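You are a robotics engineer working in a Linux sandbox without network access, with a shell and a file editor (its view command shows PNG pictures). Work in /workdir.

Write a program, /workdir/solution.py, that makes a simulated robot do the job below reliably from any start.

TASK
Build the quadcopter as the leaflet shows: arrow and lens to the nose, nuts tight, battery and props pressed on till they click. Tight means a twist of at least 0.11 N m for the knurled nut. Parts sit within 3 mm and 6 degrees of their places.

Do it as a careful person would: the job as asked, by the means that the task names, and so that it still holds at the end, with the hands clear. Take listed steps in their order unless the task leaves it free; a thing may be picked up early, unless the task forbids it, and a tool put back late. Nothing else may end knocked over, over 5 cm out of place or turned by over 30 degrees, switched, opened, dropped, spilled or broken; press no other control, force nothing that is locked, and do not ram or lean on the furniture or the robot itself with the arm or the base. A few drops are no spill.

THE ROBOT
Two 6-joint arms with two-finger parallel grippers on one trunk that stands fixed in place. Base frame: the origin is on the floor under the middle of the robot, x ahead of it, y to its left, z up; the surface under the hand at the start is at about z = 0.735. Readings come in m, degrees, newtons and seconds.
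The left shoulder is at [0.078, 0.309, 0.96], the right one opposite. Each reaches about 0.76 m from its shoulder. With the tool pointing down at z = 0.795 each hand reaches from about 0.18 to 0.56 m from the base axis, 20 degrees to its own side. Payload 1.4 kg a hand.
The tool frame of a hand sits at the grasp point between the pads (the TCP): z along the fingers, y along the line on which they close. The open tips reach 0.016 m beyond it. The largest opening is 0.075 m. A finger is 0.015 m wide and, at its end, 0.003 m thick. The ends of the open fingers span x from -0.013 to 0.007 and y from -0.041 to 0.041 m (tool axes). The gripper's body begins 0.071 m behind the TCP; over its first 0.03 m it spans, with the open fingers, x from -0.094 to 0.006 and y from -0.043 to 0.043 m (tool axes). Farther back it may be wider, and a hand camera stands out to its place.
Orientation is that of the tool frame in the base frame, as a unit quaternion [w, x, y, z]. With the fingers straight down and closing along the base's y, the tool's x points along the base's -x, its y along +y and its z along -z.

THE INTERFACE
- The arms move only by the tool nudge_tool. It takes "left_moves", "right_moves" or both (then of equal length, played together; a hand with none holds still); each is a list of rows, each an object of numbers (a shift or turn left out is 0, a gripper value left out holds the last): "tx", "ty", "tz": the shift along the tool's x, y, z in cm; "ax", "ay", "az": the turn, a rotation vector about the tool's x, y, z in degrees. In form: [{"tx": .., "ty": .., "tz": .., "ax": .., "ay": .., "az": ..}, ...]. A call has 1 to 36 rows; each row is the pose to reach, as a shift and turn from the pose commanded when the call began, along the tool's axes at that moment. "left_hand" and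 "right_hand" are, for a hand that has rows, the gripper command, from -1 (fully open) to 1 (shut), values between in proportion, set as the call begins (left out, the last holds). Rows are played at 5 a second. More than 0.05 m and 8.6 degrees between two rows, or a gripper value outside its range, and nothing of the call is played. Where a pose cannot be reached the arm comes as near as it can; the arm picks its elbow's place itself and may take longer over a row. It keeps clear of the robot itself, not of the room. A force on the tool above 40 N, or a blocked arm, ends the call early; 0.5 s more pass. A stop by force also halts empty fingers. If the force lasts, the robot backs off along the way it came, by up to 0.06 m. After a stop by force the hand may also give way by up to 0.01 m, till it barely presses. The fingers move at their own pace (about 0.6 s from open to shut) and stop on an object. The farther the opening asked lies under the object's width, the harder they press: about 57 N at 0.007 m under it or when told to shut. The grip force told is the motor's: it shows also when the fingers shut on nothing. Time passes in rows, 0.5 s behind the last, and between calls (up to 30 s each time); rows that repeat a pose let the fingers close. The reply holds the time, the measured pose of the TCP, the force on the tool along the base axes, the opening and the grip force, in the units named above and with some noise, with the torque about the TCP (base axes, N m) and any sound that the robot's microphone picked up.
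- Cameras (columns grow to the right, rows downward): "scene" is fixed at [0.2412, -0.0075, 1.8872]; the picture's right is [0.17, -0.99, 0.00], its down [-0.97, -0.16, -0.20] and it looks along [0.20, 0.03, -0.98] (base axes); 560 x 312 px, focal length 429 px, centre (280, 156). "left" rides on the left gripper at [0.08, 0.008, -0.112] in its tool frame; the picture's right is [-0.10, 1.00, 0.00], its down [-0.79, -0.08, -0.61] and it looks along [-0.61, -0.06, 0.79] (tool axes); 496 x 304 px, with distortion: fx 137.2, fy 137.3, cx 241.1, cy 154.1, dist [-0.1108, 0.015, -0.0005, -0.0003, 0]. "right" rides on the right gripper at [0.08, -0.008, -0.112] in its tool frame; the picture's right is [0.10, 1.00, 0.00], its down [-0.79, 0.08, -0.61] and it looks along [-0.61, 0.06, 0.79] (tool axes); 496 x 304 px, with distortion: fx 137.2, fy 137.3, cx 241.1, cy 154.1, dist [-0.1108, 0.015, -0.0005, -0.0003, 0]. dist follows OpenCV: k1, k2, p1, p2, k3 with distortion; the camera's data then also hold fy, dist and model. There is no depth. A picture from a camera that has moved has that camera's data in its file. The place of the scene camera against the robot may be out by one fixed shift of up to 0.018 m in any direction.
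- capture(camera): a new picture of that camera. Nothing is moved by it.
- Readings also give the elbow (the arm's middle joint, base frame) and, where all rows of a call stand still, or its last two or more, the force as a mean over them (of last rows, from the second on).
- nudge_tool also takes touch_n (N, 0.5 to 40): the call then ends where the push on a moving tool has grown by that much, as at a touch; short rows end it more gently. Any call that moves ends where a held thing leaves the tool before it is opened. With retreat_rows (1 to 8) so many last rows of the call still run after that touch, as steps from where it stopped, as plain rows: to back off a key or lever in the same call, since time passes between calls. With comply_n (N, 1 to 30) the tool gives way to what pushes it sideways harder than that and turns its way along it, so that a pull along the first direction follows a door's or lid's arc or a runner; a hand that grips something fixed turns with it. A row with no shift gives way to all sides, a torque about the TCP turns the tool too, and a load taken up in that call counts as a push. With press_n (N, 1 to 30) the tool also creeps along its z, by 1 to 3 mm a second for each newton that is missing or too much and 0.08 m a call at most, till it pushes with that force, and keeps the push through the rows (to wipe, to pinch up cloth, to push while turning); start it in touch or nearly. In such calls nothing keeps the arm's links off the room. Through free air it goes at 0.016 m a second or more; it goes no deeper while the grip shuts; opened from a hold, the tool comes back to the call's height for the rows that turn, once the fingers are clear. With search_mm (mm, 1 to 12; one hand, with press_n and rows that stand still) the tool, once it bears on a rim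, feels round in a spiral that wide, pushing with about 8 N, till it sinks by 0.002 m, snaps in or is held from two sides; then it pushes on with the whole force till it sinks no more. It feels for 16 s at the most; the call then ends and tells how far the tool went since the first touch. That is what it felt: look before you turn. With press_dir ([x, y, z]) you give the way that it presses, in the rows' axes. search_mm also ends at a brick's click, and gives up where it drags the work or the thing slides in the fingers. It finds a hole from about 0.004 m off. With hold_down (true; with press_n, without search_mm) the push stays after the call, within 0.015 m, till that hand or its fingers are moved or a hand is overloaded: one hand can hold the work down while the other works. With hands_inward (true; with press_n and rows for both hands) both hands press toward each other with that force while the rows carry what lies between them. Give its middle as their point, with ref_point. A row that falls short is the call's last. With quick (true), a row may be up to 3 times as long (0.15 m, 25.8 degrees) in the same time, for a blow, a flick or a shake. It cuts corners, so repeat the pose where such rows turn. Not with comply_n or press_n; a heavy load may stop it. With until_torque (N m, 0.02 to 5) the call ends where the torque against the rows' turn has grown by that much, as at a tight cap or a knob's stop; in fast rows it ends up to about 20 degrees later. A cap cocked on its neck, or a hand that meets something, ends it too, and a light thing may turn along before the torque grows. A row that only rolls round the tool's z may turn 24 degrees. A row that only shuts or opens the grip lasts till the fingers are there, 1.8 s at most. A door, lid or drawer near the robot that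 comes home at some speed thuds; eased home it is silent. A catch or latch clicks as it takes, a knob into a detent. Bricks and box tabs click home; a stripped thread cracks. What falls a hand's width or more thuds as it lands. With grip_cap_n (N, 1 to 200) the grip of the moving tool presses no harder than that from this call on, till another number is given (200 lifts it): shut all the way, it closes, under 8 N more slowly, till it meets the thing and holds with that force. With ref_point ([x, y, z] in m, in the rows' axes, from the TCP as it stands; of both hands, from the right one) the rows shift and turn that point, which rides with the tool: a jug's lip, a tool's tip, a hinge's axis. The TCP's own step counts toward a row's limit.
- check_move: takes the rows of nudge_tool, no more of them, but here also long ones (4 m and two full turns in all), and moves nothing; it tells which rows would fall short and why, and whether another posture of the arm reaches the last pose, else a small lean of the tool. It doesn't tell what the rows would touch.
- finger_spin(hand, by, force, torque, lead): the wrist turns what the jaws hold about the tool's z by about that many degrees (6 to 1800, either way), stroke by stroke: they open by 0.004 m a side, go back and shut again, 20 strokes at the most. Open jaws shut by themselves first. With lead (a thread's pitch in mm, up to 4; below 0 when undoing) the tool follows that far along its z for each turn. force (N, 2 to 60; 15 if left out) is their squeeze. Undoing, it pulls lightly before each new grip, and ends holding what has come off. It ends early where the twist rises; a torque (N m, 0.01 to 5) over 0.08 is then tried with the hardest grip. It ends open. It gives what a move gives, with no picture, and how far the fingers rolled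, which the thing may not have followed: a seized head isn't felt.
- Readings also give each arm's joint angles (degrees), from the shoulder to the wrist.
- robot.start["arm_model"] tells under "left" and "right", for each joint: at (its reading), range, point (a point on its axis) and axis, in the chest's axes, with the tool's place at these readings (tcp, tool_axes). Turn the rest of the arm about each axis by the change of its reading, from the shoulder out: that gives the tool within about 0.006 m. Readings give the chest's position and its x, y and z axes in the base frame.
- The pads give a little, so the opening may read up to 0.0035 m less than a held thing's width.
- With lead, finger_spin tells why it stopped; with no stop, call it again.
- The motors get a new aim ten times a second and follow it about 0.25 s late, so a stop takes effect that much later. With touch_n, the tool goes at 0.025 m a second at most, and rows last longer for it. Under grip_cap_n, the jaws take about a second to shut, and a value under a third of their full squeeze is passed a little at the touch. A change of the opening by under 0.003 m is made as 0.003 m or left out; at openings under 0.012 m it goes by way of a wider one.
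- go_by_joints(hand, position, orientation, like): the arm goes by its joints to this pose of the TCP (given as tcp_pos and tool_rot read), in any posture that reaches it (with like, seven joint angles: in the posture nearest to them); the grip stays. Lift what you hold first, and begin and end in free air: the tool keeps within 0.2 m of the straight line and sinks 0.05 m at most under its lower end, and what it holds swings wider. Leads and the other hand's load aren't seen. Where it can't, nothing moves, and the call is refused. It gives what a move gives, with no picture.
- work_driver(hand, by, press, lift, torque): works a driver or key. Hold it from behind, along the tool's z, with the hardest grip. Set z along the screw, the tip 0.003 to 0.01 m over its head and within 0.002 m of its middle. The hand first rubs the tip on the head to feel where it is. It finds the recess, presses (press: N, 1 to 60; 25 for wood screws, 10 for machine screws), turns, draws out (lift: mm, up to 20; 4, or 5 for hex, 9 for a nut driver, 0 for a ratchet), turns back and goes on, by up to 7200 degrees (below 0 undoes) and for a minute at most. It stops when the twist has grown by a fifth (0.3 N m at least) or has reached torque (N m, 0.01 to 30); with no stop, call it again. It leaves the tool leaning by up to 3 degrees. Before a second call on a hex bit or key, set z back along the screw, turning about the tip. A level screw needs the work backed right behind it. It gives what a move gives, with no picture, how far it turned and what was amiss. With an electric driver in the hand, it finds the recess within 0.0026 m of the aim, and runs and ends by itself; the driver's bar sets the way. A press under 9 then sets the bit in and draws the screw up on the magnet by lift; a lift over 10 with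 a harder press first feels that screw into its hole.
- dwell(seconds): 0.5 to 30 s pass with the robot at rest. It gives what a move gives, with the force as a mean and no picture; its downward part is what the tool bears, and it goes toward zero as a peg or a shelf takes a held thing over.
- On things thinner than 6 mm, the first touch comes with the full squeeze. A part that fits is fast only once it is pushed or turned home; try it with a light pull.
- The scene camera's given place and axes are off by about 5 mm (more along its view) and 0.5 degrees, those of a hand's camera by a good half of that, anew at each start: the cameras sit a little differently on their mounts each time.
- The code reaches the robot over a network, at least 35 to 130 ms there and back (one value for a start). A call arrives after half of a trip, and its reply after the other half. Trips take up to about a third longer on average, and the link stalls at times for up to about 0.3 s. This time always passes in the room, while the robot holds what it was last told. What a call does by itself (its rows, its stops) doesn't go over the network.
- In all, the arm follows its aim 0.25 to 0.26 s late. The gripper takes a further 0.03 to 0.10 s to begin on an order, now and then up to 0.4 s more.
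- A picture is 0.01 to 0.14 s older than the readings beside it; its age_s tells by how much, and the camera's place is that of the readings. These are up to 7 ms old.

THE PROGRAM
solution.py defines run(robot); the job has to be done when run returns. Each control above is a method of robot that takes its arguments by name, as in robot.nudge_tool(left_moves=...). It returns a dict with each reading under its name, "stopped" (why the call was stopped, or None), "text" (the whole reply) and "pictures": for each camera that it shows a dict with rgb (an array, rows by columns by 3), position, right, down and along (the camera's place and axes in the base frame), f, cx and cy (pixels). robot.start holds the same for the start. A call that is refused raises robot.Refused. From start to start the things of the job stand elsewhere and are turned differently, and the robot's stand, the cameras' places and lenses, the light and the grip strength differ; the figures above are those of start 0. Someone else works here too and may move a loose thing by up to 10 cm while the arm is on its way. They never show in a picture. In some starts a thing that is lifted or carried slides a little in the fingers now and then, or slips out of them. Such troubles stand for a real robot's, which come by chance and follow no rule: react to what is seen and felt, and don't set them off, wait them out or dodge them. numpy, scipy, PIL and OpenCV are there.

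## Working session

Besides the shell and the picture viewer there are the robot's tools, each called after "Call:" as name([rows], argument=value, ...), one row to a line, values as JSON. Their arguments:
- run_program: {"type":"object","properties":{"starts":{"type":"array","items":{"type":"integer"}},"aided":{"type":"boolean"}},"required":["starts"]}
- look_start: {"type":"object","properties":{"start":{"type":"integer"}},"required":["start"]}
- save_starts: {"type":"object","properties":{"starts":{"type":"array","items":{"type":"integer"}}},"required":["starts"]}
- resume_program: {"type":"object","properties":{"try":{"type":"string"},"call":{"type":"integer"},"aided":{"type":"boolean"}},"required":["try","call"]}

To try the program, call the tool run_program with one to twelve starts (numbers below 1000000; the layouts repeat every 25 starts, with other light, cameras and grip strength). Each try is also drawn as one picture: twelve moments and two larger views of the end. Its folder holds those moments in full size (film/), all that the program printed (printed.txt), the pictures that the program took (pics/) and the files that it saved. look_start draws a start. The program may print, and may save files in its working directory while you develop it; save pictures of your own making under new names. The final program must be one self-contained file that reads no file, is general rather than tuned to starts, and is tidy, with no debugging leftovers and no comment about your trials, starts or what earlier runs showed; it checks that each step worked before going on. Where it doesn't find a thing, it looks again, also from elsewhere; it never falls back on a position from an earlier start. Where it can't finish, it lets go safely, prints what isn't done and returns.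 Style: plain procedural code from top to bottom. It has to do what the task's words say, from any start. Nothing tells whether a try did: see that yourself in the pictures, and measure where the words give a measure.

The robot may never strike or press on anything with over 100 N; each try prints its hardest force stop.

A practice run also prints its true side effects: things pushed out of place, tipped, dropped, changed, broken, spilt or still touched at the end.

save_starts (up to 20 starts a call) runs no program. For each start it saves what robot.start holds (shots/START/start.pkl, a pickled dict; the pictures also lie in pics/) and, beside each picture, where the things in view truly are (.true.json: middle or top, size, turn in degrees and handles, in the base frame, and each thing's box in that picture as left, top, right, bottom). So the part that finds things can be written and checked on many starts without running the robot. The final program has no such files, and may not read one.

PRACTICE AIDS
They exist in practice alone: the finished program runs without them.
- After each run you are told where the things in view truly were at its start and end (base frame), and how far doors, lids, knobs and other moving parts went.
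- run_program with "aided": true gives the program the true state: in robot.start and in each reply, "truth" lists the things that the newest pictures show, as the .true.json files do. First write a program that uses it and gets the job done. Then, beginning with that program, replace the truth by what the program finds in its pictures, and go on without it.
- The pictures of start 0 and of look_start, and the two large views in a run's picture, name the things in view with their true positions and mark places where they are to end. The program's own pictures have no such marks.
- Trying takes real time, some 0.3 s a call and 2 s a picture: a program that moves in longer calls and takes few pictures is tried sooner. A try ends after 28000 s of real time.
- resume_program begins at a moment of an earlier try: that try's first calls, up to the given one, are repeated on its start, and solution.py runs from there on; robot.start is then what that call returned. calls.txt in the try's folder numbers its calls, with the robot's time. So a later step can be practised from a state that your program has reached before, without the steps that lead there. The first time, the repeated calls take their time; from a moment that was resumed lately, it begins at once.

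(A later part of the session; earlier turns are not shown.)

Call:
run_program(starts=[100,101,102,103,104,105,106,107])

```text
start 100: the program ran to its end; ended at 1560 s after 664 calls; force stops 0; side effects: qd nut3 is still touched; picture: runs/021_start100/film.png
truly, at the start (base frame, m): motor arm middle [0.498, 0.465, 0.746], turned 176.0 degrees; motor arm middle [0.372, 0.361, 0.762], turned -71.0 degrees; motor arm middle [0.479, 0.305, 0.762], turned 90.0 degrees; motor arm middle [0.541, 0.305, 0.762], turned 90.0 degrees; arm clamp plate middle [0.385, 0.18, 0.757], turned -90.0 degrees; motor driver board middle [0.403, 0.024, 0.751], turned 164.0 degrees; autopilot board middle [0.584, 0.087, 0.751], turned 45.0 degrees; nose camera middle [0.592, 0.338, 0.758], turned 41.0 degrees; top deck middle [0.592, -0.23, 0.766], turned -90.0 degrees; knurled nut middle [0.346, 0.024, 0.753], turned 100.0 degrees; knurled nut middle [0.436, -0.327, 0.753], turned -18.0 degrees; clip-in battery middle [0.579, -0.423, 0.761], turned -148.0 degrees; orange push-on prop middle [0.325, -0.346, 0.754], turned 71.0 degrees; green push-on prop middle [0.504, -0.139, 0.754], turned -34.0 degrees; orange push-on prop middle [0.461, -0.469, 0.754], turned 78.0 degrees; green push-on prop middle [0.407, -0.209, 0.754], turned -96.0 degrees
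truly, at the end (base frame, m): motor arm middle [0.571, 0.038, 0.771], turned 43.0 degrees; motor arm middle [0.454, 0.035, 0.772], turned 140.0 degrees; motor arm middle [0.574, -0.072, 0.768], turned -42.0 degrees; motor arm middle [0.462, -0.078, 0.769], turned -130.0 degrees; arm clamp plate middle [0.514, -0.017, 0.761], turned -88.0 degrees; nose camera middle [0.45, -0.02, 0.767], turned -88.0 degrees; top deck middle [0.501, -0.018, 0.781], turned -88.0 degrees; knurled nut middle [0.346, 0.024, 0.753], turned 100.0 degrees; knurled nut middle [0.545, -0.047, 0.796], turned -38.0 degrees; knurled nut middle [0.503, -0.249, 0.753], turned -12.0 degrees; knurled nut middle [0.322, -0.369, 0.98], turned -121.0 degrees; clip-in battery middle [0.579, -0.423, 0.761], turned -148.0 degrees; orange push-on prop middle [0.325, -0.345, 0.754], turned 71.0 degrees; green push-on prop middle [0.38, -0.418, 0.757], turned -24.0 degrees; orange push-on prop middle [0.46, -0.471, 0.754], turned 78.0 degrees; green push-on prop middle [0.407, -0.209, 0.754], turned -96.0 degrees

start 101: the program ran to its end; ended at 1196 s after 555 calls; force stops 0; side effects: none; picture: runs/021_start101/film.png
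truly, at the start (base frame, m): motor arm middle [0.355, 0.305, 0.762], turned 90.0 degrees; motor arm middle [0.457, 0.421, 0.762], turned -2.0 degrees; motor arm middle [0.479, 0.305, 0.762], turned 90.0 degrees; motor arm middle [0.596, 0.182, 0.762], turned 83.0 degrees; arm clamp plate middle [0.385, 0.18, 0.757], turned -90.0 degrees; motor driver board middle [0.327, -0.037, 0.751], turned -151.0 degrees; autopilot board middle [0.54, 0.071, 0.751], turned -103.0 degrees; nose camera middle [0.614, 0.364, 0.758], turned -1.0 degrees; top deck middle [0.592, -0.23, 0.766], turned -90.0 degrees; knurled nut middle [0.513, -0.226, 0.753], turned -177.0 degrees; knurled nut middle [0.345, -0.155, 0.753], turned 28.0 degrees; knurled nut middle [0.391, -0.216, 0.753], turned 58.0 degrees; clip-in battery middle [0.584, -0.445, 0.761], turned -159.0 degrees; orange push-on prop middle [0.335, -0.382, 0.754], turned -91.0 degrees; green push-on prop middle [0.501, -0.124, 0.754], turned -154.0 degrees; orange push-on prop middle [0.513, -0.338, 0.754], turned 91.0 degrees
truly, at the end (base frame, m): motor arm middle [0.58, 0.037, 0.766], turned 45.0 degrees; motor arm middle [0.583, -0.076, 0.766], turned -45.0 degrees; motor arm middle [0.471, -0.08, 0.766], turned -132.0 degrees; motor arm middle [0.466, 0.035, 0.766], turned 137.0 degrees; arm clamp plate middle [0.525, -0.02, 0.756], turned -88.0 degrees; motor driver board middle [0.525, -0.02, 0.762], turned 92.0 degrees; autopilot board middle [0.524, -0.02, 0.77], turned -88.0 degrees; nose camera middle [0.461, -0.022, 0.761], turned -88.0 degrees; top deck middle [0.512, -0.021, 0.777], turned -87.0 degrees; knurled nut middle [0.376, 0.042, 0.753], turned -37.0 degrees; knurled nut middle [0.552, 0.01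, 0.797], turned 63.0 degrees; knurled nut middle [0.555, -0.048, 0.793], turned -32.0 degrees; knurled nut middle [0.391, -0.216, 0.753], turned 58.0 degrees; clip-in battery middle [0.584, -0.445, 0.761], turned -159.0 degrees; orange push-on prop middle [0.335, -0.382, 0.754], turned -91.0 degrees; green push-on prop middle [0.501, -0.124, 0.754], turned -154.0 degrees

start 102: the program ran to its end; ended at 1715 s after 705 calls; force stops 0; side effects: qd nut1 is still touched; picture: runs/021_start102/film.png
truly, at the start (base frame, m): motor arm middle [0.307, -0.021, 0.762], turned 159.0 degrees; motor arm middle [0.328, 0.414, 0.758], turned -98.0 degrees; motor arm middle [0.451, 0.058, 0.762], turned 174.0 degrees; motor arm middle [0.546, 0.298, 0.762], turned 2.0 degrees; arm clamp plate middle [0.335, 0.13, 0.757], turned -90.0 degrees; motor driver board middle [0.47, 0.132, 0.756], turned 79.0 degrees; autopilot board middle [0.511, 0.234, 0.751], turned 92.0 degrees; nose camera middle [0.632, -0.071, 0.758], turned -80.0 degrees; top deck middle [0.542, -0.28, 0.766], turned -90.0 degrees; knurled nut middle [0.335, -0.163, 0.753], turned -45.0 degrees; clip-in battery middle [0.503, -0.356, 0.761], turned 108.0 degrees; orange push-on prop middle [0.305, -0.303, 0.755], turned -156.0 degrees; green push-on prop middle [0.392, -0.425, 0.757], turned -90.0 degrees; orange push-on prop middle [0.438, -0.425, 0.757], turned -90.0 degrees; green push-on prop middle [0.346, -0.425, 0.757], turned -90.0 degrees; carbon arm middle [0.199, 0.634, 0.952], turned 3.0 degrees
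truly, at the end (base frame, m): motor arm middle [0.419, -0.126, 0.766], turned -134.0 degrees; motor arm middle [0.533, -0.016, 0.765], turned 42.0 degrees; motor arm middle [0.418, -0.013, 0.765], turned 135.0 degrees; motor arm middle [0.529, -0.129, 0.765], turned -48.0 degrees; arm clamp plate middle [0.475, -0.07, 0.756], turned 179.0 degrees; motor driver board middle [0.474, -0.07, 0.762], turned 89.0 degrees; autopilot board middle [0.474, -0.07, 0.77], turned -91.0 degrees; nose camera middle [0.41, -0.069, 0.761], turned -91.0 degrees; top deck middle [0.461, -0.069, 0.777], turned -91.0 degrees; knurled nut middle [0.324, 0.031, 0.753], turned -81.0 degrees; knurled nut middle [0.321, -0.37, 0.984], turned 56.0 degrees; knurled nut middle [0.503, -0.099, 0.793], turned 1.0 degrees; knurled nut middle [0.504, -0.041, 0.793], turned -154.0 degrees; clip-in battery middle [0.503, -0.356, 0.761], turned 108.0 degrees; orange push-on prop middle [0.305, -0.303, 0.754], turned -155.0 degrees; green push-on prop middle [0.392, -0.425, 0.757], turned -90.0 degrees

start 103: the program ran to its end; ended at 2518 s after 1096 calls; force stops 0; side effects: none; picture: runs/021_start103/film.png
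truly, at the start (base frame, m): motor arm middle [0.373, 0.47, 0.762], turned -96.0 degrees; motor arm middle [0.458, 0.55, 0.762], turned -82.0 degrees; motor arm middle [0.529, 0.405, 0.762], turned 90.0 degrees; motor arm middle [0.622, 0.536, 0.761], turned 169.0 degrees; arm clamp plate middle [0.435, 0.28, 0.757], turned -90.0 degrees; motor driver board middle [0.485, 0.19, 0.753], turned 149.0 degrees; autopilot board middle [0.605, 0.289, 0.756], turned 118.0 degrees; nose camera middle [0.591, 0.459, 0.758], turned 74.0 degrees; top deck middle [0.593, -0.105, 0.766], turned 168.0 degrees; knurled nut middle [0.449, -0.368, 0.753], turned -106.0 degrees; knurled nut middle [0.446, 0.108, 0.753], turned -73.0 degrees; knurled nut middle [0.439, -0.093, 0.753], turned -116.0 degrees; knurled nut middle [0.56, -0.017, 0.753], turned -123.0 degrees; clip-in battery middle [0.613, -0.238, 0.761], turned 152.0 degrees; orange push-on prop middle [0.4, -0.275, 0.757], turned -90.0 degrees; green push-on prop middle [0.497, -0.297, 0.754], turned 83.0 degrees
truly, at the end (base frame, m): motor arm middle [0.632, 0.136, 0.765], turned 46.0 degrees; motor arm middle [0.518, 0.024, 0.765], turned -135.0 degrees; motor arm middle [0.632, 0.022, 0.765], turned -45.0 degrees; motor arm middle [0.519, 0.137, 0.765], turned 136.0 degrees; arm clamp plate middle [0.575, 0.08, 0.756], turned -92.0 degrees; motor driver board middle [0.576, 0.08, 0.762], turned 178.0 degrees; autopilot board middle [0.576, 0.08, 0.77], turned -92.0 degrees; nose camera middle [0.512, 0.082, 0.761], turned -92.0 degrees; top deck middle [0.563, 0.08, 0.777], turned -92.0 degrees; knurled nut middle [0.446, 0.108, 0.753], turned -72.0 degrees; knurled nut middle [0.439, -0.093, 0.753], turned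 -115.0 degrees; knurled nut middle [0.605, 0.108, 0.797], turned 10.0 degrees; clip-in battery middle [0.613, -0.238, 0.761], turned 152.0 degrees; orange push-on prop middle [0.4, -0.275, 0.757], turned -90.0 degrees; green push-on prop middle [0.497, -0.296, 0.754], turned 83.0 degrees; orange push-on prop middle [0.538, -0.275, 0.757], turned -90.0 degrees

start 104: the program ran to its end; ended at 2047 s after 958 calls; force stops 0; side effects: none; picture: runs/021_start104/film.png
truly, at the start (base frame, m): motor arm middle [0.39, 0.448, 0.762], turned 94.0 degrees; motor arm middle [0.467, 0.355, 0.762], turned 90.0 degrees; motor arm middle [0.529, 0.355, 0.762], turned 90.0 degrees; motor arm middle [0.591, 0.355, 0.762], turned 90.0 degrees; arm clamp plate middle [0.435, 0.23, 0.757], turned -90.0 degrees; motor driver board middle [0.554, 0.198, 0.754], turned -96.0 degrees; autopilot board middle [0.636, 0.205, 0.754], turned -128.0 degrees; nose camera middle [0.703, 0.419, 0.758], turned -174.0 degrees; top deck middle [0.613, -0.128, 0.766], turned -3.0 degrees; knurled nut middle [0.379, -0.153, 0.753], turned 96.0 degrees; knurled nut middle [0.514, -0.061, 0.753], turned 142.0 degrees; knurled nut middle [0.432, 0.073, 0.753], turned 84.0 degrees; knurled nut middle [0.497, 0.111, 0.753], turned 177.0 degrees; clip-in battery middle [0.632, -0.345, 0.761], turned 125.0 degrees; orange push-on prop middle [0.442, -0.429, 0.745], turned -10.0 degrees; green push-on prop middle [0.374, -0.293, 0.754], turned -60.0 degrees
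truly, at the end (base frame, m): motor arm middle [0.635, 0.083, 0.765], turned 40.0 degrees; motor arm middle [0.522, 0.091, 0.765], turned 130.0 degrees; motor arm middle [0.631, -0.027, 0.765], turned -45.0 degrees; motor arm middle [0.515, -0.024, 0.765], turned -138.0 degrees; arm clamp plate middle [0.575, 0.03, 0.756], turned 178.0 degrees; motor driver board middle [0.575, 0.03, 0.762], turned -92.0 degrees; autopilot board middle [0.575, 0.03, 0.77], turned -92.0 degrees; nose camera middle [0.511, 0.033, 0.762], turned -92.0 degrees; top deck middle [0.561, 0.031, 0.777], turned -92.0 degrees; knurled nut middle [0.545, 0.002, 0.793], turned 155.0 degrees; knurled nut middle [0.547, 0.06, 0.793], turned 175.0 degrees; knurled nut middle [0.605, 0.058, 0.794], turned 175.0 degrees; knurled nut middle [0.603, 0.0, 0.793], turned -143.0 degrees; clip-in battery middle [0.574, 0.031, 0.801], turned 87.0 degrees; orange push-on prop middle [0.487, 0.132, 0.784], turned -50.0 degrees; green push-on prop middle [0.677, 0.118, 0.785], turned 53.0 degrees

start 105: the program ran to its end; ended at 2873 s after 1240 calls; force stops 0; side effects: none; picture: runs/021_start105/film.png
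truly, at the start (base frame, m): motor arm middle [0.31, -0.038, 0.762], turned 1.0 degrees; motor arm middle [0.475, 0.351, 0.762], turned 180.0 degrees; motor arm middle [0.32, 0.357, 0.762], turned -88.0 degrees; motor arm middle [0.491, 0.255, 0.762], turned 90.0 degrees; arm clamp plate middle [0.335, 0.13, 0.757], turned -90.0 degrees; motor driver board middle [0.317, -0.097, 0.751], turned -2.0 degrees; autopilot board middle [0.515, 0.13, 0.757], turned -90.0 degrees; nose camera middle [0.531, 0.073, 0.758], turned -32.0 degrees; top deck middle [0.521, -0.247, 0.766], turned -171.0 degrees; knurled nut middle [0.335, -0.21, 0.753], turned -117.0 degrees; knurled nut middle [0.27, -0.125, 0.753], turned -80.0 degrees; knurled nut middle [0.316, -0.165, 0.753], turned -74.0 degrees; knurled nut middle [0.314, -0.487, 0.753], turned -125.0 degrees; clip-in battery middle [0.53, -0.373, 0.761], turned 48.0 degrees; orange push-on prop middle [0.385, -0.408, 0.755], turned -80.0 degrees; green push-on prop middle [0.476, -0.503, 0.754], turned -85.0 degrees
truly, at the end (base frame, m): motor arm middle [0.412, -0.033, 0.765], turned 141.0 degrees; motor arm middle [0.527, -0.024, 0.765], turned 48.0 degrees; motor arm middle [0.532, -0.138, 0.765], turned -43.0 degrees; motor arm middle [0.421, -0.145, 0.765], turned -131.0 degrees; arm clamp plate middle [0.474, -0.084, 0.756], turned -176.0 degrees; motor driver board middle [0.473, -0.083, 0.762], turned -86.0 degrees; autopilot board middle [0.473, -0.084, 0.77], turned -86.0 degrees; nose camera middle [0.41, -0.088, 0.762], turned -86.0 degrees; top deck middle [0.461, -0.085, 0.777], turned -86.0 degrees; knurled nut middle [0.442, -0.057, 0.793], turned 76.0 degrees; clip-in battery middle [0.478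, 0.008, 0.761], turned 92.0 degrees; orange push-on prop middle [0.407, -0.427, 0.754], turned -75.0 degrees; green push-on prop middle [0.504, -0.518, 0.754], turned -81.0 degrees; orange push-on prop middle [0.46, -0.441, 0.757], turned -86.0 degrees; green push-on prop middle [0.369, -0.447, 0.757], turned -86.0 degrees; carbon arm middle [0.199, 0.634, 0.952], turned 3.0 degrees

start 106: the program ran to its end; ended at 3020 s after 1404 calls; force stops 0; side effects: none; picture: runs/021_start106/film.png
truly, at the start (base frame, m): motor arm middle [0.384, 0.252, 0.762], turned 84.0 degrees; motor arm middle [0.405, 0.36, 0.762], turned 3.0 degrees; motor arm middle [0.47, 0.26, 0.762], turned -106.0 degrees; motor arm middle [0.686, 0.309, 0.762], turned -167.0 degrees; arm clamp plate middle [0.385, 0.13, 0.757], turned -90.0 degrees; motor driver board middle [0.323, 0.052, 0.751], turned 160.0 degrees; autopilot board middle [0.541, 0.109, 0.754], turned 17.0 degrees; nose camera middle [0.595, 0.18, 0.758], turned -81.0 degrees; top deck middle [0.549, -0.296, 0.766], turned 88.0 degrees; knurled nut middle [0.459, -0.231, 0.753], turned -76.0 degrees; knurled nut middle [0.368, -0.339, 0.753], turned -3.0 degrees; knurled nut middle [0.391, 0.023, 0.753], turned -117.0 degrees; knurled nut middle [0.314, -0.023, 0.753], turned 93.0 degrees; clip-in battery middle [0.579, -0.492, 0.761], turned 69.0 degrees; orange push-on prop middle [0.336, -0.467, 0.754], turned -54.0 degrees; green push-on prop middle [0.45, -0.484, 0.754], turned 100.0 degrees
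truly, at the end (base frame, m): motor arm middle [0.586, -0.018, 0.765], turned 39.0 degrees; motor arm middle [0.467, -0.125, 0.765], turned -137.0 degrees; motor arm middle [0.58, -0.128, 0.765], turned -47.0 degrees; motor arm middle [0.47, -0.012, 0.765], turned 134.0 degrees; arm clamp plate middle [0.526, -0.07, 0.756], turned 179.0 degrees; motor driver board middle [0.526, -0.07, 0.762], turned 88.0 degrees; autopilot board middle [0.526, -0.07, 0.77], turned -92.0 degrees; nose camera middle [0.462, -0.068, 0.762], turned -92.0 degrees; top deck middle [0.513, -0.07, 0.777], turned -91.0 degrees; knurled nut middle [0.498, -0.04, 0.793], turned -24.0 degrees; knurled nut middle [0.495, -0.098, 0.793], turned -22.0 degrees; knurled nut middle [0.555, -0.042, 0.793], turned -171.0 degrees; clip-in battery middle [0.526, -0.07, 0.801], turned 90.0 degrees; orange push-on prop middle [0.336, -0.467, 0.754], turned -54.0 degrees; green push-on prop middle [0.628, 0.015, 0.785], turned -20.0 degrees; orange push-on prop middle [0.433, 0.027, 0.784], turned 149.0 degrees

start 107: the program ran to its end; ended at 2501 s after 1044 calls; force stops 0; side effects: none; picture: runs/021_start107/film.png
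truly, at the start (base frame, m): motor arm middle [0.335, 0.186, 0.762], turned 151.0 degrees; motor arm middle [0.342, 0.341, 0.762], turned -147.0 degrees; motor arm middle [0.429, 0.205, 0.762], turned 90.0 degrees; motor arm middle [0.502, 0.287, 0.762], turned -91.0 degrees; arm clamp plate middle [0.335, 0.08, 0.757], turned -90.0 degrees; motor driver board middle [0.351, -0.041, 0.751], turned -81.0 degrees; autopilot board middle [0.536, -0.001, 0.751], turned 14.0 degrees; nose camera middle [0.556, 0.105, 0.758], turned -61.0 degrees; top deck middle [0.542, -0.33, 0.766], turned -90.0 degrees; knurled nut middle [0.333, -0.193, 0.753], turned 125.0 degrees; knurled nut middle [0.295, -0.032, 0.753], turned -150.0 degrees; knurled nut middle [0.285, -0.577, 0.743], turned 0.0 degrees; knurled nut middle [0.271, -0.323, 0.753], turned 178.0 degrees; clip-in battery middle [0.492, -0.518, 0.761], turned -17.0 degrees; orange push-on prop middle [0.261, -0.452, 0.754], turned -87.0 degrees; green push-on prop middle [0.31, -0.281, 0.754], turned 0.0 degrees
truly, at the end (base frame, m): motor arm middle [0.413, -0.184, 0.765], turned -135.0 degrees; motor arm middle [0.528, -0.183, 0.765], turned -44.0 degrees; motor arm middle [0.411, -0.072, 0.765], turned 138.0 degrees; motor arm middle [0.527, -0.07, 0.765], turned 43.0 degrees; arm clamp plate middle [0.471, -0.126, 0.756], turned -179.0 degrees; nose camera middle [0.407, -0.127, 0.762], turned -89.0 degrees; top deck middle [0.458, -0.126, 0.777], turned -89.0 degrees; knurled nut middle [0.442, -0.156, 0.793], turned -152.0 degrees; knurled nut middle [0.499, -0.155, 0.793], turned 102.0 degrees; knurled nut middle [0.441, -0.098, 0.793], turned -18.0 degrees; clip-in battery middle [0.471, -0.126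, 0.801], turned 90.0 degrees; orange push-on prop middle [0.268, -0.467, 0.754], turned -85.0 degrees; green push-on prop middle [0.311, -0.294, 0.754], turned 2.0 degrees; orange push-on prop middle [0.382, -0.038, 0.784], turned 131.0 degrees; green push-on prop middle [0.375, -0.222, 0.784], turned 45.0 degrees; carbon arm middle [0.199, 0.584, 0.952], turned 3.0 degrees
```

```bash
cd /workdir; tail -n 100 mon.txt | awk 'NR%6==0'; for s in 100 101 102 103 104 105 106 107; do echo == $s; grep -E "MARK|NOPLAN|Not done|built|Trace|missing" runs/021_start$s/out.txt | sed 's/MARK //' | tr '\n' ';' ; tail -n 1 runs/021_start$s/out.txt; done
```

```text
== 100
[39] missing ();[40] arm 1 t=97 real=129;[104] arm 2 t=241 real=323;[138] arm 3 t=312 real=418;[195] arm 4 t=438 real=655;[246] clamp t=548 real=796;[281] driver t=617 real=923;[304] camera t=661 real=1000;[328] autopilot t=712 real=1092;[352] deck t=763 real=1175;[376] nut 1 t=807 real=1284;[490] nut 2 t=1091 real=2501;[662] NOPLAN nut 2 right;[662] NOPLAN nut 2 right;[662] NOPLAN nut 2 right;[662] NOPLAN nut 2 right;[662] NOPLAN nut 2 right;[662] NOPLAN nut 2 right;[662] end t=1522 real=3422;[664] Not done: nut 1, nut 2, nut 3, nut 4, battery, green prop 1, green prop 2, orange prop 1, orange prop 2.;[664] real 3453 s cpu 178 s
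== 101
[39] missing ();[40] arm 1 t=100 real=134;[93] arm 2 t=211 real=303;[119] arm 3 t=265 real=371;[150] arm 4 t=332 real=468;[190] clamp t=420 real=574;[216] driver t=468 real=657;[237] camera t=509 real=722;[259] autopilot t=554 real=774;[293] deck t=621 real=898;[324] nut 1 t=684 real=973;[419] nut 2 t=902 real=2028;[553] end t=1189 real=2351;[555] Not done: nut 2, nut 3, nut 4, battery, green prop 1, green prop 2, orange prop 1, orange prop 2.;[555] real 2355 s cpu 82 s
== 102
[39] missing ();[40] arm 1 t=102 real=139;[93] arm 2 t=228 real=320;[120] arm 3 t=281 real=395;[146] arm 4 t=336 real=472;[197] clamp t=449 real=631;[221] driver t=494 real=727;[247] camera t=545 real=819;[276] autopilot t=606 real=907;[299] deck t=655 real=1021;[326] nut 1 t=711 real=1118;[389] nut 2 t=878 real=1778;[455] nut 3 t=1044 real=2222;[580] NOPLAN nut 3 left;[703] NOPLAN nut 3 right;[703] NOPLAN nut 3 right;[703] NOPLAN nut 3 right;[703] NOPLAN nut 3 right;[703] end t=1678 real=3932;[705] Not done: nut 3, nut 4, battery, green prop 1, green prop 2, orange prop 1, orange prop 2.;[705] real 3969 s cpu 550 s
== 103
[38] missing ();[39] arm 1 t=90 real=125;[127] arm 2 t=289 real=401;[173] arm 3 t=386 real=533;[198] arm 4 t=441 real=606;[379] clamp t=871 real=1344;[444] driver t=1001 real=1498;[466] camera t=1043 real=1570;[493] autopilot t=1099 real=1656;[551] deck t=1220 real=1876;[599] nut 1 t=1330 real=2061;[719] NOPLAN nut 1 None;[1093] NOPLAN nut 1 None;[1094] end t=2513 real=3243;[1096] Not done: nut 1, nut 2, nut 3, nut 4, battery, green prop 1, green prop 2, orange prop 1, orange prop 2.;[1096] real 3245 s cpu 315 s
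== 104
[38] missing ();[39] arm 1 t=90 real=125;[106] arm 2 t=234 real=328;[148] arm 3 t=329 real=435;[174] arm 4 t=386 real=517;[213] clamp t=471 real=652;[239] driver t=525 real=750;[264] camera t=572 real=854;[303] autopilot t=654 real=1015;[325] deck t=696 real=1110;[352] nut 1 t=752 real=1223;[422] nut 2 t=894 real=1900;[508] nut 3 t=1070 real=2788;[589] nut 4 t=1233 real=3412;[688] battery t=1434 real=4083;[722] green prop 1 t=1502 real=4235;[789] orange prop 1 t=1644 real=4517;[902] green prop 2 t=1910 real=4851;[951] NOPLAN green prop 2 None;[955] NOPLAN green prop 2 None;[956] end t=2040 real=5090;[958] Not done: nut 1, green prop 2, orange prop 2.;[958] real 5094 s cpu 152 s
== 105
[38] missing ();[39] arm 1 t=97 real=130;[67] arm 2 t=157 real=221;[108] arm 3 t=250 real=346;[149] arm 4 t=348 real=458;[202] clamp t=470 real=607;[235] driver t=537 real=725;[264] camera t=598 real=856;[292] autopilot t=658 real=944;[317] deck t=707 real=1044;[343] nut 1 t=763 real=1147;[396] nut 2 t=924 real=1750;[451] nut 3 t=1084 real=2144;[532] nut 4 t=1303 real=2958;[619] battery t=1537 real=3620;[1238] end t=2866 real=6196;[1240] Not done: nut 4, battery, green prop 1, green prop 2, orange prop 1, orange prop 2.;[1240] real 6199 s cpu 130 s
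== 106
[39] missing (driver);[74] arm 1 t=167 real=186;[126] arm 2 t=300 real=351;[154] arm 3 t=360 real=422;[209] arm 4 t=476 real=660;[274] clamp t=622 real=831;[311] driver t=700 real=974;[335] camera t=747 real=1083;[359] autopilot t=797 real=1157;[407] deck t=898 real=1306;[458] nut 1 t=1004 real=1521;[547] nut 2 t=1209 real=2395;[637] nut 3 t=1402 real=3043;[706] nut 4 t=1590 real=3459;[759] battery t=1724 real=3734;[787] green prop 1 t=1776 real=3826;[851] orange prop 1 t=1925 real=4058;[953] green prop 2 t=2148 real=4485;[1402] end t=3013 real=6183;[1404] Not done: green prop 2, orange prop 2.;[1404] real 6187 s cpu 190 s
== 107
[39] missing (orange prop 2);[83] arm 1 t=195 real=209;[148] arm 2 t=328 real=390;[187] arm 3 t=410 real=490;[226] arm 4 t=496 real=599;[269] clamp t=586 real=734;[306] driver t=658 real=873;[332] camera t=710 real=952;[372] autopilot t=792 real=1115;[394] deck t=839 real=1188;[419] nut 1 t=885 real=1284;[513] nut 2 t=1183 real=2429;[566] nut 3 t=1322 real=2908;[632] nut 4 t=1494 real=3470;[696] battery t=1667 real=4070;[723] green prop 1 t=1722 real=4170;[802] orange prop 1 t=1896 real=4573;[1042] end t=2494 real=5350;[1044] Not done: green prop 2, orange prop 1, orange prop 2.;[1044] real 5354 s cpu 253 stail: cannot open 'mon.txt' for reading: No such file or directory
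```

```bash
cd /workdir && pgrep -f mon.sh; awk -F'[][]' '$2>=376' runs/021_start100/out.txt | grep -v "^\[.*stroke" | cut -c1-190 | head -150
```

```text
[376] MARK nut 1 t=807 real=1284
[376] PLAN nut 1 right (29 -29) 1 1.5 16.5 35 35
[378] there? 23 0.78 0.54 ((0.55 0.15 (0.80 14.7)))
[381] down (0.03 -1.1 -1.3 -0.23 0.16 -0.20) (0.20 0.70 -0.60) gap 16.0 (49 45 95 2.1 81 -12.7)
[385] lifted (27 0.64 0.30) (0.30 -0.05 0.18 0.14 0.03 -0.03) 14.8 (1.9 0.42)
[387] over (26 0.71 0.13) (1005 0.85 4.1) (0.75 1.8 28 0.50 -0.38 -0.09) (29 44 78 21 96 7.7)
[389]  seen (25 0.70 0.10) (1082 0.82 4.7) (0.00 0.00)
[397]   tuned 7 (0.87 0.03 0.07) (2.7 2.1 9.5 0.95 -0.87 -0.12)
[398]   dipped (0.53 0.63 0.16 0.43 0.08 -0.03) (-0.23 -0.20 1.6)
[399]   dipped (0.77 0.44 -0.24 0.48 -0.01 -0.13) (-2.3 -1.7 2.1)
[401]  seen (25 0.68 0.16) (1098 0.79 4.6) (-0.00 0.00)
[403]   tuned 2 (0.27 0.17 0.08) (0.90 0.46 4.2 0.27 -0.03 -0.12)
[404]   dipped (-0.76 -1.1 -4.0 -0.09 0.44 -0.28) (0.49 0.21 0.31)
[405]    down (1.8 0.27 3.0 0.14 -0.20 -0.11) (-1.3 -0.71 2.3)
[406]    down (1.8 0.05 3.0 0.09 -0.11 -0.11) (-0.96 -0.41 3.3)
[411] round right 125 30 (-3.2 0.18 11.1 0.51 0.90 0.05) (989 0.86 16.3)
[462] seated? 25 0.20 (0.39 2.8 -0.01 -0.00 0.01 3.7)
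[465] round right 125 30 (-4.2 0.28 -0.20 -0.14 0.29 0.26) (979 0.73 60)
[476] TEXT stopped in row 14 (right hand): the torque grew by the amount asked; the commanded pose is now the measured one
[476] cut short: stopped in row 14 (right hand): the torque grew by the amount asked; the commanded pose is now the measured one
[489] seated? 32 0.00 (-0.00 -0.02 -0.00 -0.00 -0.00 0.00)
[490] MARK nut 2 t=1091 real=2501
[490] PLAN nut 2 right (29 29) 1 1.7 16.5 40 40
[492] there? 27 0.65 0.56 ((0.57 0.13 (1.1 31)))
[495] down (-0.75 -0.63 0.88 0.09 0.32 -0.04) (0.10 0.00 0.10) gap 16.0 (7.4 30 125 5.5 126 58)
[499] lifted (28 0.74 0.42) (0.20 -0.04 0.32 0.11 0.01 -0.17) 15.8 (0.43 0.42)
[501] over (28 0.82 0.50) (1054 0.32 3.3) (2.1 -1.3 27 -0.16 -0.13 -0.70) (33 47 75 15.1 92 1.7)
[503]  seen (28 0.53 0.78) (1159 0.30 3.1) (0.00 0.00)
[508]   tuned 5 (0.59 0.16 0.08) (2.2 1.6 8.4 0.52 -0.22 0.13)
[509]   dipped (-1.00 -0.98 -5.3 -0.28 1.0 0.11) (-1.4 -1.7 -1.1)
[510]    down (2.3 -0.14 -0.17 0.03 -0.45 -0.22) (-0.50 0.49 -0.21)
[516] round left 110 40 (0.95 -3.2 6.5 -0.65 -0.49 -0.22) (1006 0.32 5.2)
[524] seated? 28 0.27 (-0.00 -0.00 0.00 -0.00 -0.00 0.00)
[528] PLAN nut 2 left False 2 4.7 12.0 39 39
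[530] there? 20 0.71 0.63 ((0.63 90 (3.5 18.0)))
[533] down (-0.64 1.7 -0.11 -0.19 0.41 0.12) (-1.8 0.38 0.76) gap 16.0 (24 67 55 24 67 -30)
[537] lifted (26 0.49 0.60) (0.00 0.00 0.01 -0.00 0.00 -0.02) 14.6 (2.1 0.55)
[537] PLAN nut 2 left False 2 3.7 12.0 39 39
[542] there? 24 0.79 0.67 ((0.63 90 (3.2 13.2)))
[542] PLAN nut 2 left (29 29) 1 2.4 16.5 35 55
[544] there? 18.7 0.51 0.17 ((0.31 90 (10.5 88)))
[547] down (-12.8 9.3 -28 2.7 3.7 0.30) (-2.6 3.7 9.2) gap 16.0 (33 52 89 30 52 90)
[548] down (-12.8 9.6 -29 4.4 3.8 0.34) (-4.8 4.9 15.2) gap 16.0 (33 51 90 28 51 90)
[549] down (-13.3 9.9 -29 4.5 4.1 0.34) (-4.0 6.1 16.4) gap 16.0 (33 51 90 28 51 90)
[553] nut 2 is not between the fingers
[558] PLAN nut 2 left (29 29) 1 2.1 16.5 35 55
[561] there? 18.8 0.77 0.29 ((0.36 90 (8.4 90)))
[561] PLAN nut 2 right (29 29) 1 2.0 16.5 30 60
[564] there? 19.6 0.88 0.40 ((0.41 90 (0.44 1.6)))
[567] down (0.26 0.91 -3.6 0.56 0.12 -0.16) (-1.7 -0.52 0.97) gap 16.0 (24 59 76 63 67 49)
[568] down (0.85 -0.88 -4.1 0.22 -0.03 -0.13) (-2.0 -0.32 2.4) gap 16.0 (24 59 76 63 67 49)
[569] down (-0.43 0.20 -4.1 0.18 -0.01 -0.01) (-1.2 0.09 1.8) gap 16.0 (24 59 76 64 67 49)
[574] lifted (16.1 0.73 0.14) (0.79 -0.10 0.34 0.24 -0.20 -0.45) 14.4 (5.0 1.0)
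[576] over (0.64 0.00 0.00) (1095 0.28 4.3) (-2.2 -1.1 24 -0.42 0.21 -0.12) (34 40 104 -25 97 2.4)
[578]  seen (0.64 0.00 0.00) (1219 0.25 10.3) (0.00 0.00)
[583]   tuned 5 (0.37 0.27 0.37) (3.1 1.4 12.1 0.75 -1.0 0.20)
[584]   dipped (1.9 1.0 1.0 0.38 -0.57 0.20) (-1.3 -0.11 0.57)
[585]   dipped (3.5 1.5 0.21 0.67 -0.99 0.21) (-0.24 1.2 1.4)
[587] nut 2 has slid in the fingers
[587]  seen (0.83 0.74 0.00) (1185 0.22 8.5) (-0.00 0.00)
[595]   tuned 7 (2.3 0.39 0.09) (4.2 1.8 14.6 -4.7 12.1 -0.05)
[596]   dipped (0.40 -0.64 -0.77 -5.4 13.3 -0.10) (-0.18 -0.30 -1.0)
[597]   dipped (1.8 0.27 -1.6 -5.1 12.8 -0.08) (-1.00 -0.71 0.18)
[599]  seen (1.7 0.00 0.00) (1134 0.27 26) (0.00 0.00)
[599]   tuned 0 (0.35 0.37 0.04) (2.1 1.0 7.6 -4.6 12.0 -0.07)
[600]   dipped (1.8 1.6 -0.06 -4.9 12.3 0.03) (0.08 -0.10 1.0)
[601]   dipped (3.4 2.7 -1.1 -4.5 11.8 -0.08) (-0.99 -1.5 0.38)
[603] nut 2 has slid in the fingers
[603]  seen (0.76 0.90 0.01) (1145 0.25 21) (0.00 0.00)
[611]   tuned 7 (2.3 0.12 0.07) (2.1 1.8 14.7 -9.9 25 0.07)
[612]   dipped (-0.54 -0.31 -0.05 -10.7 27 -0.12) (0.08 0.10 0.80)
[613]   dipped (0.54 0.34 -0.89 -10.3 26 0.02) (0.09 0.20 0.50)
[615]  seen (1.5 0.26 0.00) (1117 0.26 21) (-0.00 0.00)
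[621]   tuned 6 (0.30 0.22 0.16) (1.9 0.90 8.6 -9.4 26 0.06)
[622]   dipped (-0.25 1.1 0.24 -9.7 27 0.12) (-1.1 -0.51 0.38)
[623]   dipped (0.82 2.5 -0.82 -9.5 26 0.15) (0.10 -0.60 0.40)
[625]  seen (1.9 0.10 0.00) (1186 0.24 23) (-0.00 -0.00)
[629]   tuned 4 (0.21 0.21 0.04) (1.2 0.57 5.2 -11.0 26 -0.03)
[630]   dipped (1.1 -1.3 1.0 -11.1 26 -0.14) (-0.21 -0.90 0.90)
[631]   dipped (2.1 0.12 -0.02 -10.8 26 -0.11) (-0.80 -0.21 -0.12)
[633]  seen (1.9 0.00 0.00) (1107 0.24 17.1) (-0.00 0.00)
[637]   tuned 4 (0.07 0.09 0.23) (2.0 1.00 8.1 -11.1 26 0.15)
[638]   dipped (-0.68 -0.90 1.1 -11.2 26 0.23) (-0.89 -1.9 0.78)
[639]   dipped (0.95 0.11 0.11 -10.9 26 0.17) (0.59 -1.3 1.4)
[641]  seen (2.4 0.31 0.02) (1147 0.23 14.3) (0.00 0.00)
[642]   tuned 1 (0.37 0.06 0.21) (2.0 1.0 7.3 -10.3 25 0.13)
[643]   dipped (2.2 0.83 -0.39 -10.7 25 0.10) (-0.81 -0.51 0.58)
[644]   dipped (3.6 1.8 -1.4 -10.4 25 0.13) (0.78 -0.29 1.1)
[646]  seen (1.9 0.00 0.00) (1112 0.20 16.4) (0.00 0.00)
[651]   tuned 5 (0.04 0.55 0.06) (0.79 1.2 4.6 -10.0 26 0.20)
[652]   dipped (0.98 2.4 0.77 -10.1 26 0.19) (-0.63 0.69 1.2)
[653]   dipped (2.3 3.6 -0.40 -9.8 25 0.32) (-1.1 -0.81 1.4)
[655]  seen (1.9 0.17 0.00) (1162 0.25 29) (0.00 -0.00)
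[659]   tuned 4 (0.25 0.26 0.07) (0.60 0.67 3.7 -11.0 26 0.12)
[660]   dipped (1.9 0.11 1.4 -11.0 26 0.12) (0.48 -0.49 1.1)
[661]   dipped (2.9 1.1 0.20 -10.8 25 0.15) (-0.41 -1.2 1.2)
[662] NOPLAN nut 2 right
[662] NOPLAN nut 2 right
[662] NOPLAN nut 2 right
[662] NOPLAN nut 2 right
[662] NOPLAN nut 2 right
[662] NOPLAN nut 2 right
[662] MARK end t=1522 real=3422
[664] Not done: nut 1, nut 2, nut 3, nut 4, battery, green prop 1, green prop 2, orange prop 1, orange prop 2.
[664] real 3453 s cpu 178 s
```

View /workdir/runs/021_start100/film.png

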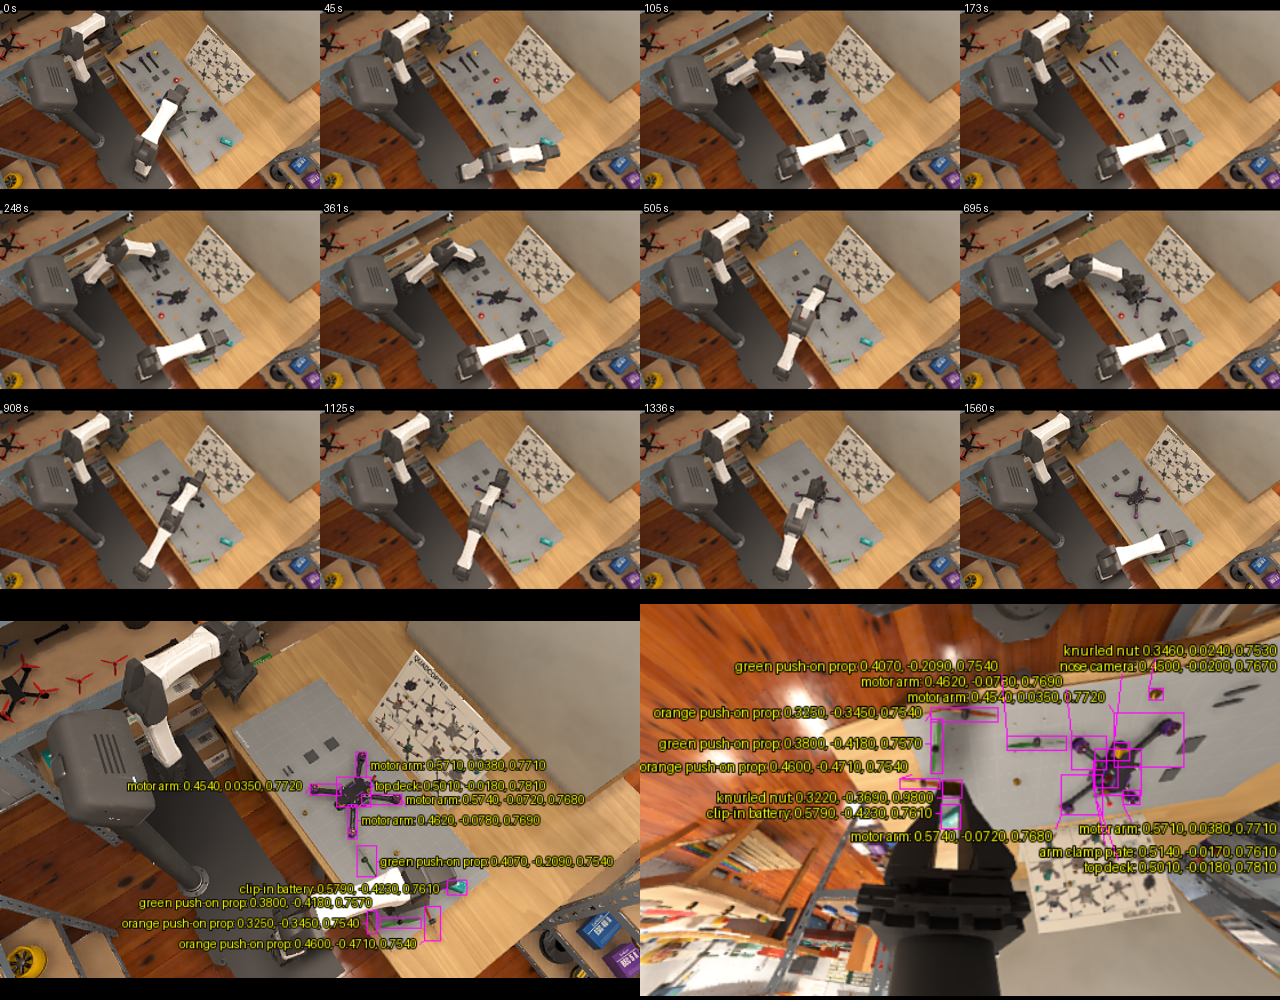

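```bash
cd /workdir && for s in 100 101 102; do echo == $s; awk '/MARK nut 1/{p=1} /MARK battery/{p=0} p' runs/021_start$s/out.txt | grep -E "MARK|round|stroke|seated|TEXT [^s]|not |    down" | sed 's/stroke //' | cut -c1-120 | head -75; done
```

```text
== 100
[376] MARK nut 1 t=807 real=1284
[405]    down (1.8 0.27 3.0 0.14 -0.20 -0.11) (-1.3 -0.71 2.3)
[406]    down (1.8 0.05 3.0 0.09 -0.11 -0.11) (-0.96 -0.41 3.3)
[411] round right 125 30 (-3.2 0.18 11.1 0.51 0.90 0.05) (989 0.86 16.3)
[412] 0 (14.4 7.6 19.3) (-1.3 -1.9 0.18) 13.5 0.10
[414] 120 (2.9 -0.16 13.5) (-2.1 -2.0 0.96) 15.0 19.9
[416] 235 (2.0 -0.33 12.6) (-1.3 -1.3 0.18) 16.0 27
[418] 350 (2.7 -0.04 13.3) (-2.2 -2.0 -0.34) 15.4 19.8
[420] 470 (3.0 -1.5 12.9) (-2.6 -2.5 0.25) 15.0 17.9
[422] 585 (5.3 -2.3 15.0) (-0.68 -2.4 0.19) 15.0 16.0
[424] 700 (3.6 -1.4 14.4) (-0.79 -0.91 0.19) 16.0 27
[426] 815 (2.9 -0.34 13.5) (-2.5 -1.4 0.05) 15.6 26
[428] 930 (4.9 -2.2 14.5) (-0.99 -2.1 0.88) 14.8 18.5
[430] 1050 (3.2 -3.0 14.5) (-2.6 -2.6 0.35) 14.8 17.9
[432] 1165 (4.3 -1.6 13.8) (-1.3 -3.0 1.1) 15.0 18.2
[434] 1290 (3.5 -1.7 15.3) (-2.2 -1.0 0.36) 14.8 17.9
[436] 1405 (4.5 -2.0 13.2) (-2.6 -1.2 -0.15) 15.0 16.7
[438] 1525 (3.6 -1.8 13.1) (-1.1 -1.0 -0.82) 15.0 18.2
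[440] 1640 (4.0 -1.6 15.6) (-1.8 -1.4 -0.43) 14.8 19.5
[442] 1765 (1.7 -3.1 12.3) (-1.8 -2.1 -0.23) 15.0 17.0
[444] 1765 (10.4 6.0 20) (-1.4 -1.7 0.58) 14.6 0.00
[446] 1885 (3.8 -0.89 14.3) (-1.3 -1.7 0.98) 15.2 21
[448] 1885 (9.0 6.1 20.0) (-1.9 -1.2 1.7) 12.9 0.10
[450] 2005 (3.2 -2.4 14.7) (-1.8 -2.7 0.67) 14.8 18.9
[453] 2005 (3.6 6.8 15.8) (-2.1 -0.52 0.36) 0.00 44
[456] 2005 (4.6 3.5 15.0) (-2.3 -1.5 -0.94) 0.00 44
[459] 2005 (4.1 3.9 14.9) (-2.8 -1.8 -0.25) 0.00 44
[462] seated? 25 0.20 (0.39 2.8 -0.01 -0.00 0.01 3.7)
[465] round right 125 30 (-4.2 0.28 -0.20 -0.14 0.29 0.26) (979 0.73 60)
[467] 2130 (0.70 0.83 15.3) (-1.9 -2.6 0.37) 15.8 57
[470] 2255 (1.5 -1.1 15.9) (-2.4 -2.5 0.56) 14.6 57
[473] 2380 (0.85 -0.03 15.3) (-2.1 -2.8 -0.14) 15.4 57
[477] 2445 (-3.7 -0.28 15.9) (1.2 0.41 -0.78) 15.8 57
[480] 2445 (4.3 1.8 13.0) (-2.2 -2.2 0.06) 0.00 44
[483] 2445 (3.8 0.55 12.6) (-2.8 -2.1 -1.1) 0.00 44
[486] 2445 (4.3 1.7 12.9) (-2.2 -1.9 0.16) 0.00 43
[489] seated? 32 0.00 (-0.00 -0.02 -0.00 -0.00 -0.00 0.00)
[490] MARK nut 2 t=1091 real=2501
[510]    down (2.3 -0.14 -0.17 0.03 -0.45 -0.22) (-0.50 0.49 -0.21)
[516] round left 110 40 (0.95 -3.2 6.5 -0.65 -0.49 -0.22) (1006 0.32 5.2)
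[517] 0 (7.3 -0.71 12.4) (-2.9 0.97 -0.46) 13.1 0.10
[519] 0 (12.5 -1.7 14.7) (-4.1 0.35 0.22) 12.9 0.00
[521] 0 (2.4 0.77 13.0) (-3.4 0.56 0.33) 12.9 0.00
[524] seated? 28 0.27 (-0.00 -0.00 0.00 -0.00 -0.00 0.00)
[553] nut 2 is not between the fingers
[662] MARK end t=1522 real=3422
== 101
[324] MARK nut 1 t=684 real=973
[342]    down (1.8 -0.56 4.1 0.04 -0.19 -0.10) (0.25 0.10 4.2)
[347] round right 120 30 (-0.64 0.61 2.8 0.00 -0.06 -0.05) (1004 0.88 13.7)
[348] 115 (-0.83 1.8 14.1) (-2.7 -1.6 0.36) 15.2 9.2
[350] 115 (12.3 12.6 15.1) (-0.09 -0.40 -0.20) 13.3 0.10
[353] 115 (12.5 -2.9 19.2) (1.6 1.4 0.32) 13.3 0.00
[355] 235 (2.0 -0.34 13.2) (-2.1 -1.9 -0.53) 15.2 11.0
[357] 345 (1.1 0.51 13.3) (-2.6 -2.0 0.77) 15.2 11.2
[359] 455 (3.2 -0.63 15.5) (-1.4 -1.8 0.38) 15.2 11.1
[361] 565 (-3.1 2.8 9.8) (-2.6 -0.85 -0.53) 15.6 13.7
[363] 680 (1.5 0.26 13.5) (-1.7 -1.7 0.98) 15.2 9.5
[365] 790 (2.7 -0.09 13.8) (-1.2 -2.1 -0.42) 15.2 10.4
[367] 900 (2.8 -0.18 14.0) (-1.7 -1.5 1.2) 15.2 10.8
[369] 1020 (2.5 -0.45 14.8) (-2.1 -1.9 0.17) 15.2 10.3
[371] 1135 (0.04 0.70 12.8) (-4.2 -2.2 1.4) 15.2 11.1
[373] 1250 (2.5 -1.1 13.1) (-0.88 -1.2 0.69) 15.2 10.7
[375] 1360 (0.73 0.98 12.0) (-2.0 -1.7 0.97) 15.2 11.2
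[377] 1475 (3.1 -1.4 14.8) (-2.4 -2.6 -0.23) 15.2 10.6
[379] 1590 (2.1 -0.20 12.4) (-3.0 -2.3 -0.14) 15.2 11.0
[381] 1705 (4.1 -1.1 16.2) (-2.5 -1.7 0.47) 15.2 10.0
[383] 1820 (4.5 -1.5 15.5) (-2.4 -2.0 0.77) 15.2 10.4
[385] 1820 (11.5 11.8 15.2) (-1.3 -1.2 -0.82) 12.9 0.20
[387] 1820 (13.3 10.8 16.5) (0.01 -0.10 -0.80) 14.4 0.00
[389] 1820 (12.3 10.2 16.3) (-1.3 -0.33 -1.0) 12.9 0.00
[392] seated? 32 0.60 (0.60 -0.49 0.56 0.03 -0.01 2.7)
[395] round right 125 30 (0.11 0.62 3.3 -0.04 -0.23 0.07) (958 0.83 58)
[396] 1945 (1.3 1.3 13.9) (-1.7 -1.6 -0.12) 15.2 14.7
[398] 2060 (2.6 2.2 14.2) (-2.2 -1.9 0.27) 16.0 15.7
[401] 2185 (0.06 0.75 14.0) (-1.7 -1.8 0.58) 14.8 54
[404] 2310 (0.07 0.93 12.6) (-2.3 -1.6 0.57) 15.6 54
[407] 2435 (-0.31 0.57 13.0) (-2.1 -2.0 0.17) 14.4 54
[411] 2535 (3.9 -0.29 15.9) (-0.90 -0.82 1.8) 14.4 54
[415] 2550 (-0.03 2.5 15.6) (2.0 0.35 -1.7) 14.4 54
[418] seated? 32 0.88 (-0.72 -0.32 0.35 0.01 0.01 -2.2)
[419] MARK nut 2 t=902 real=2028
[438]    down (0.95 1.8 4.2 0.07 -0.30 -0.12) (-2.6 -2.8 5.3)
[444] round left 110 40 (1.2 -1.2 2.8 -0.17 -0.13 -0.16) (927 0.84 10.3)
[445] 105 (1.4 -1.9 13.9) (-2.8 0.44 0.07) 15.2 11.7
[447] 210 (1.0 -1.5 13.3) (-3.3 1.3 -0.14) 16.4 15.2
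[449] 210 (17.3 -1.1 18.4) (0.10 0.00 -0.10) 12.9 0.00
[451] 210 (17.2 -0.21 18.5) (-1.4 0.67 0.08) 13.7 0.10
[453] 210 (17.8 -0.86 17.7) (-1.6 0.66 0.38) 13.3 0.00
[456] seated? 33 0.54 (0.29 -1.5 2.7 -0.00 -0.01 -2.0)
[553] MARK end t=1189 real=2351
== 102
[326] MARK nut 1 t=711 real=1118
[355]    down (-1.1 -0.37 3.2 -0.00 0.42 -0.08) (-1.6 0.18 2.5)
[360] round right 225 5.0 (0.86 -1.9 1.7 -0.01 0.06 -0.08) (739 0.77 5.3)
[361] 225 (-0.97 0.93 12.2) (2.4 1.9 0.23) 15.6 18.4
[363] 445 (-1.4 2.4 12.1) (0.19 0.40 0.60) 16.0 19.4
[365] 660 (-1.5 2.0 11.7) (1.1 1.4 -0.08) 16.0 19.0
[367] 875 (-0.83 3.4 13.7) (1.6 1.0 0.12) 16.0 19.2
[369] 1095 (-1.2 4.0 11.9) (2.2 1.8 -0.97) 15.2 17.0
[371] 1310 (-1.4 4.5 11.8) (1.7 1.6 -0.18) 15.2 14.2
[373] 1525 (-1.4 3.1 12.2) (1.2 0.52 -0.08) 15.6 13.4
[375] 1740 (-0.86 4.1 12.3) (1.5 1.4 0.22) 15.6 18.8
[377] 1955 (-1.3 4.5 11.4) (2.1 0.73 -0.67) 15.6 19.2
[381] 2115 (-4.7 0.93 11.0) (1.3 -0.48 0.62) 15.2 51
[385] 2140 (-0.25 -2.2 11.5) (0.99 -0.49 1.0) 14.8 51
[388] seated? 28 0.64 (-0.05 0.37 0.56 0.00 -0.00 1.6)
[389] MARK nut 2 t=878 real=1778
[411]    down (0.52 0.37 2.4 0.29 -0.20 -0.21) (-0.73 -0.71 3.0)
[412]    down (0.61 0.19 2.4 0.33 -0.17 -0.18) (-0.52 -0.51 1.7)
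[417] round right 220 10.0 (-2.6 -3.8 12.2 -0.63 0.60 0.00) (805 0.70 18.7)
[418] 0 (-5.8 3.1 23) (1.6 2.1 2.5) 13.7 0.10
[420] 210 (1.1 -2.4 11.9) (2.3 1.3 -0.77) 15.2 13.9
[422] 425 (-0.04 -0.71 12.9) (1.1 1.4 -2.2) 15.2 14.7
[424] 640 (0.03 -1.1 12.5) (1.2 1.8 -2.4) 15.6 14.3
[426] 850 (0.86 -1.5 12.1) (3.3 1.1 0.35) 15.6 19.2
[428] 1060 (-0.14 -0.82 11.3) (1.5 1.2 -2.4) 16.0 19.1
[430] 1275 (0.12 -0.52 12.1) (1.9 2.0 -2.0) 16.0 18.9
[432] 1485 (0.85 -1.3 12.9) (2.7 1.4 0.44) 16.0 19.3
[434] 1700 (0.27 -0.00 12.9) (2.5 1.8 -0.36) 15.2 16.6
[436] 1915 (0.84 -3.7 12.6) (2.2 2.2 -0.97) 15.2 14.1
[440] 1960 (1.2 -0.55 10.6) (-0.20 -0.70 0.90) 14.8 51
[443] 1960 (2.5 -0.69 19.6) (2.9 0.94 1.0) 0.00 39
[447] 1965 (0.69 -0.47 12.0) (-0.10 -0.00 0.30) 14.8 51
[451] 1975 (4.0 3.6 13.2) (-0.01 -0.10 1.00) 14.4 51
[454] seated? 30 0.31 (-0.11 -0.59 -0.00 -0.01 -0.00 -0.45)
[455] MARK nut 3 t=1044 real=2222
[703] MARK end t=1678 real=3932
```

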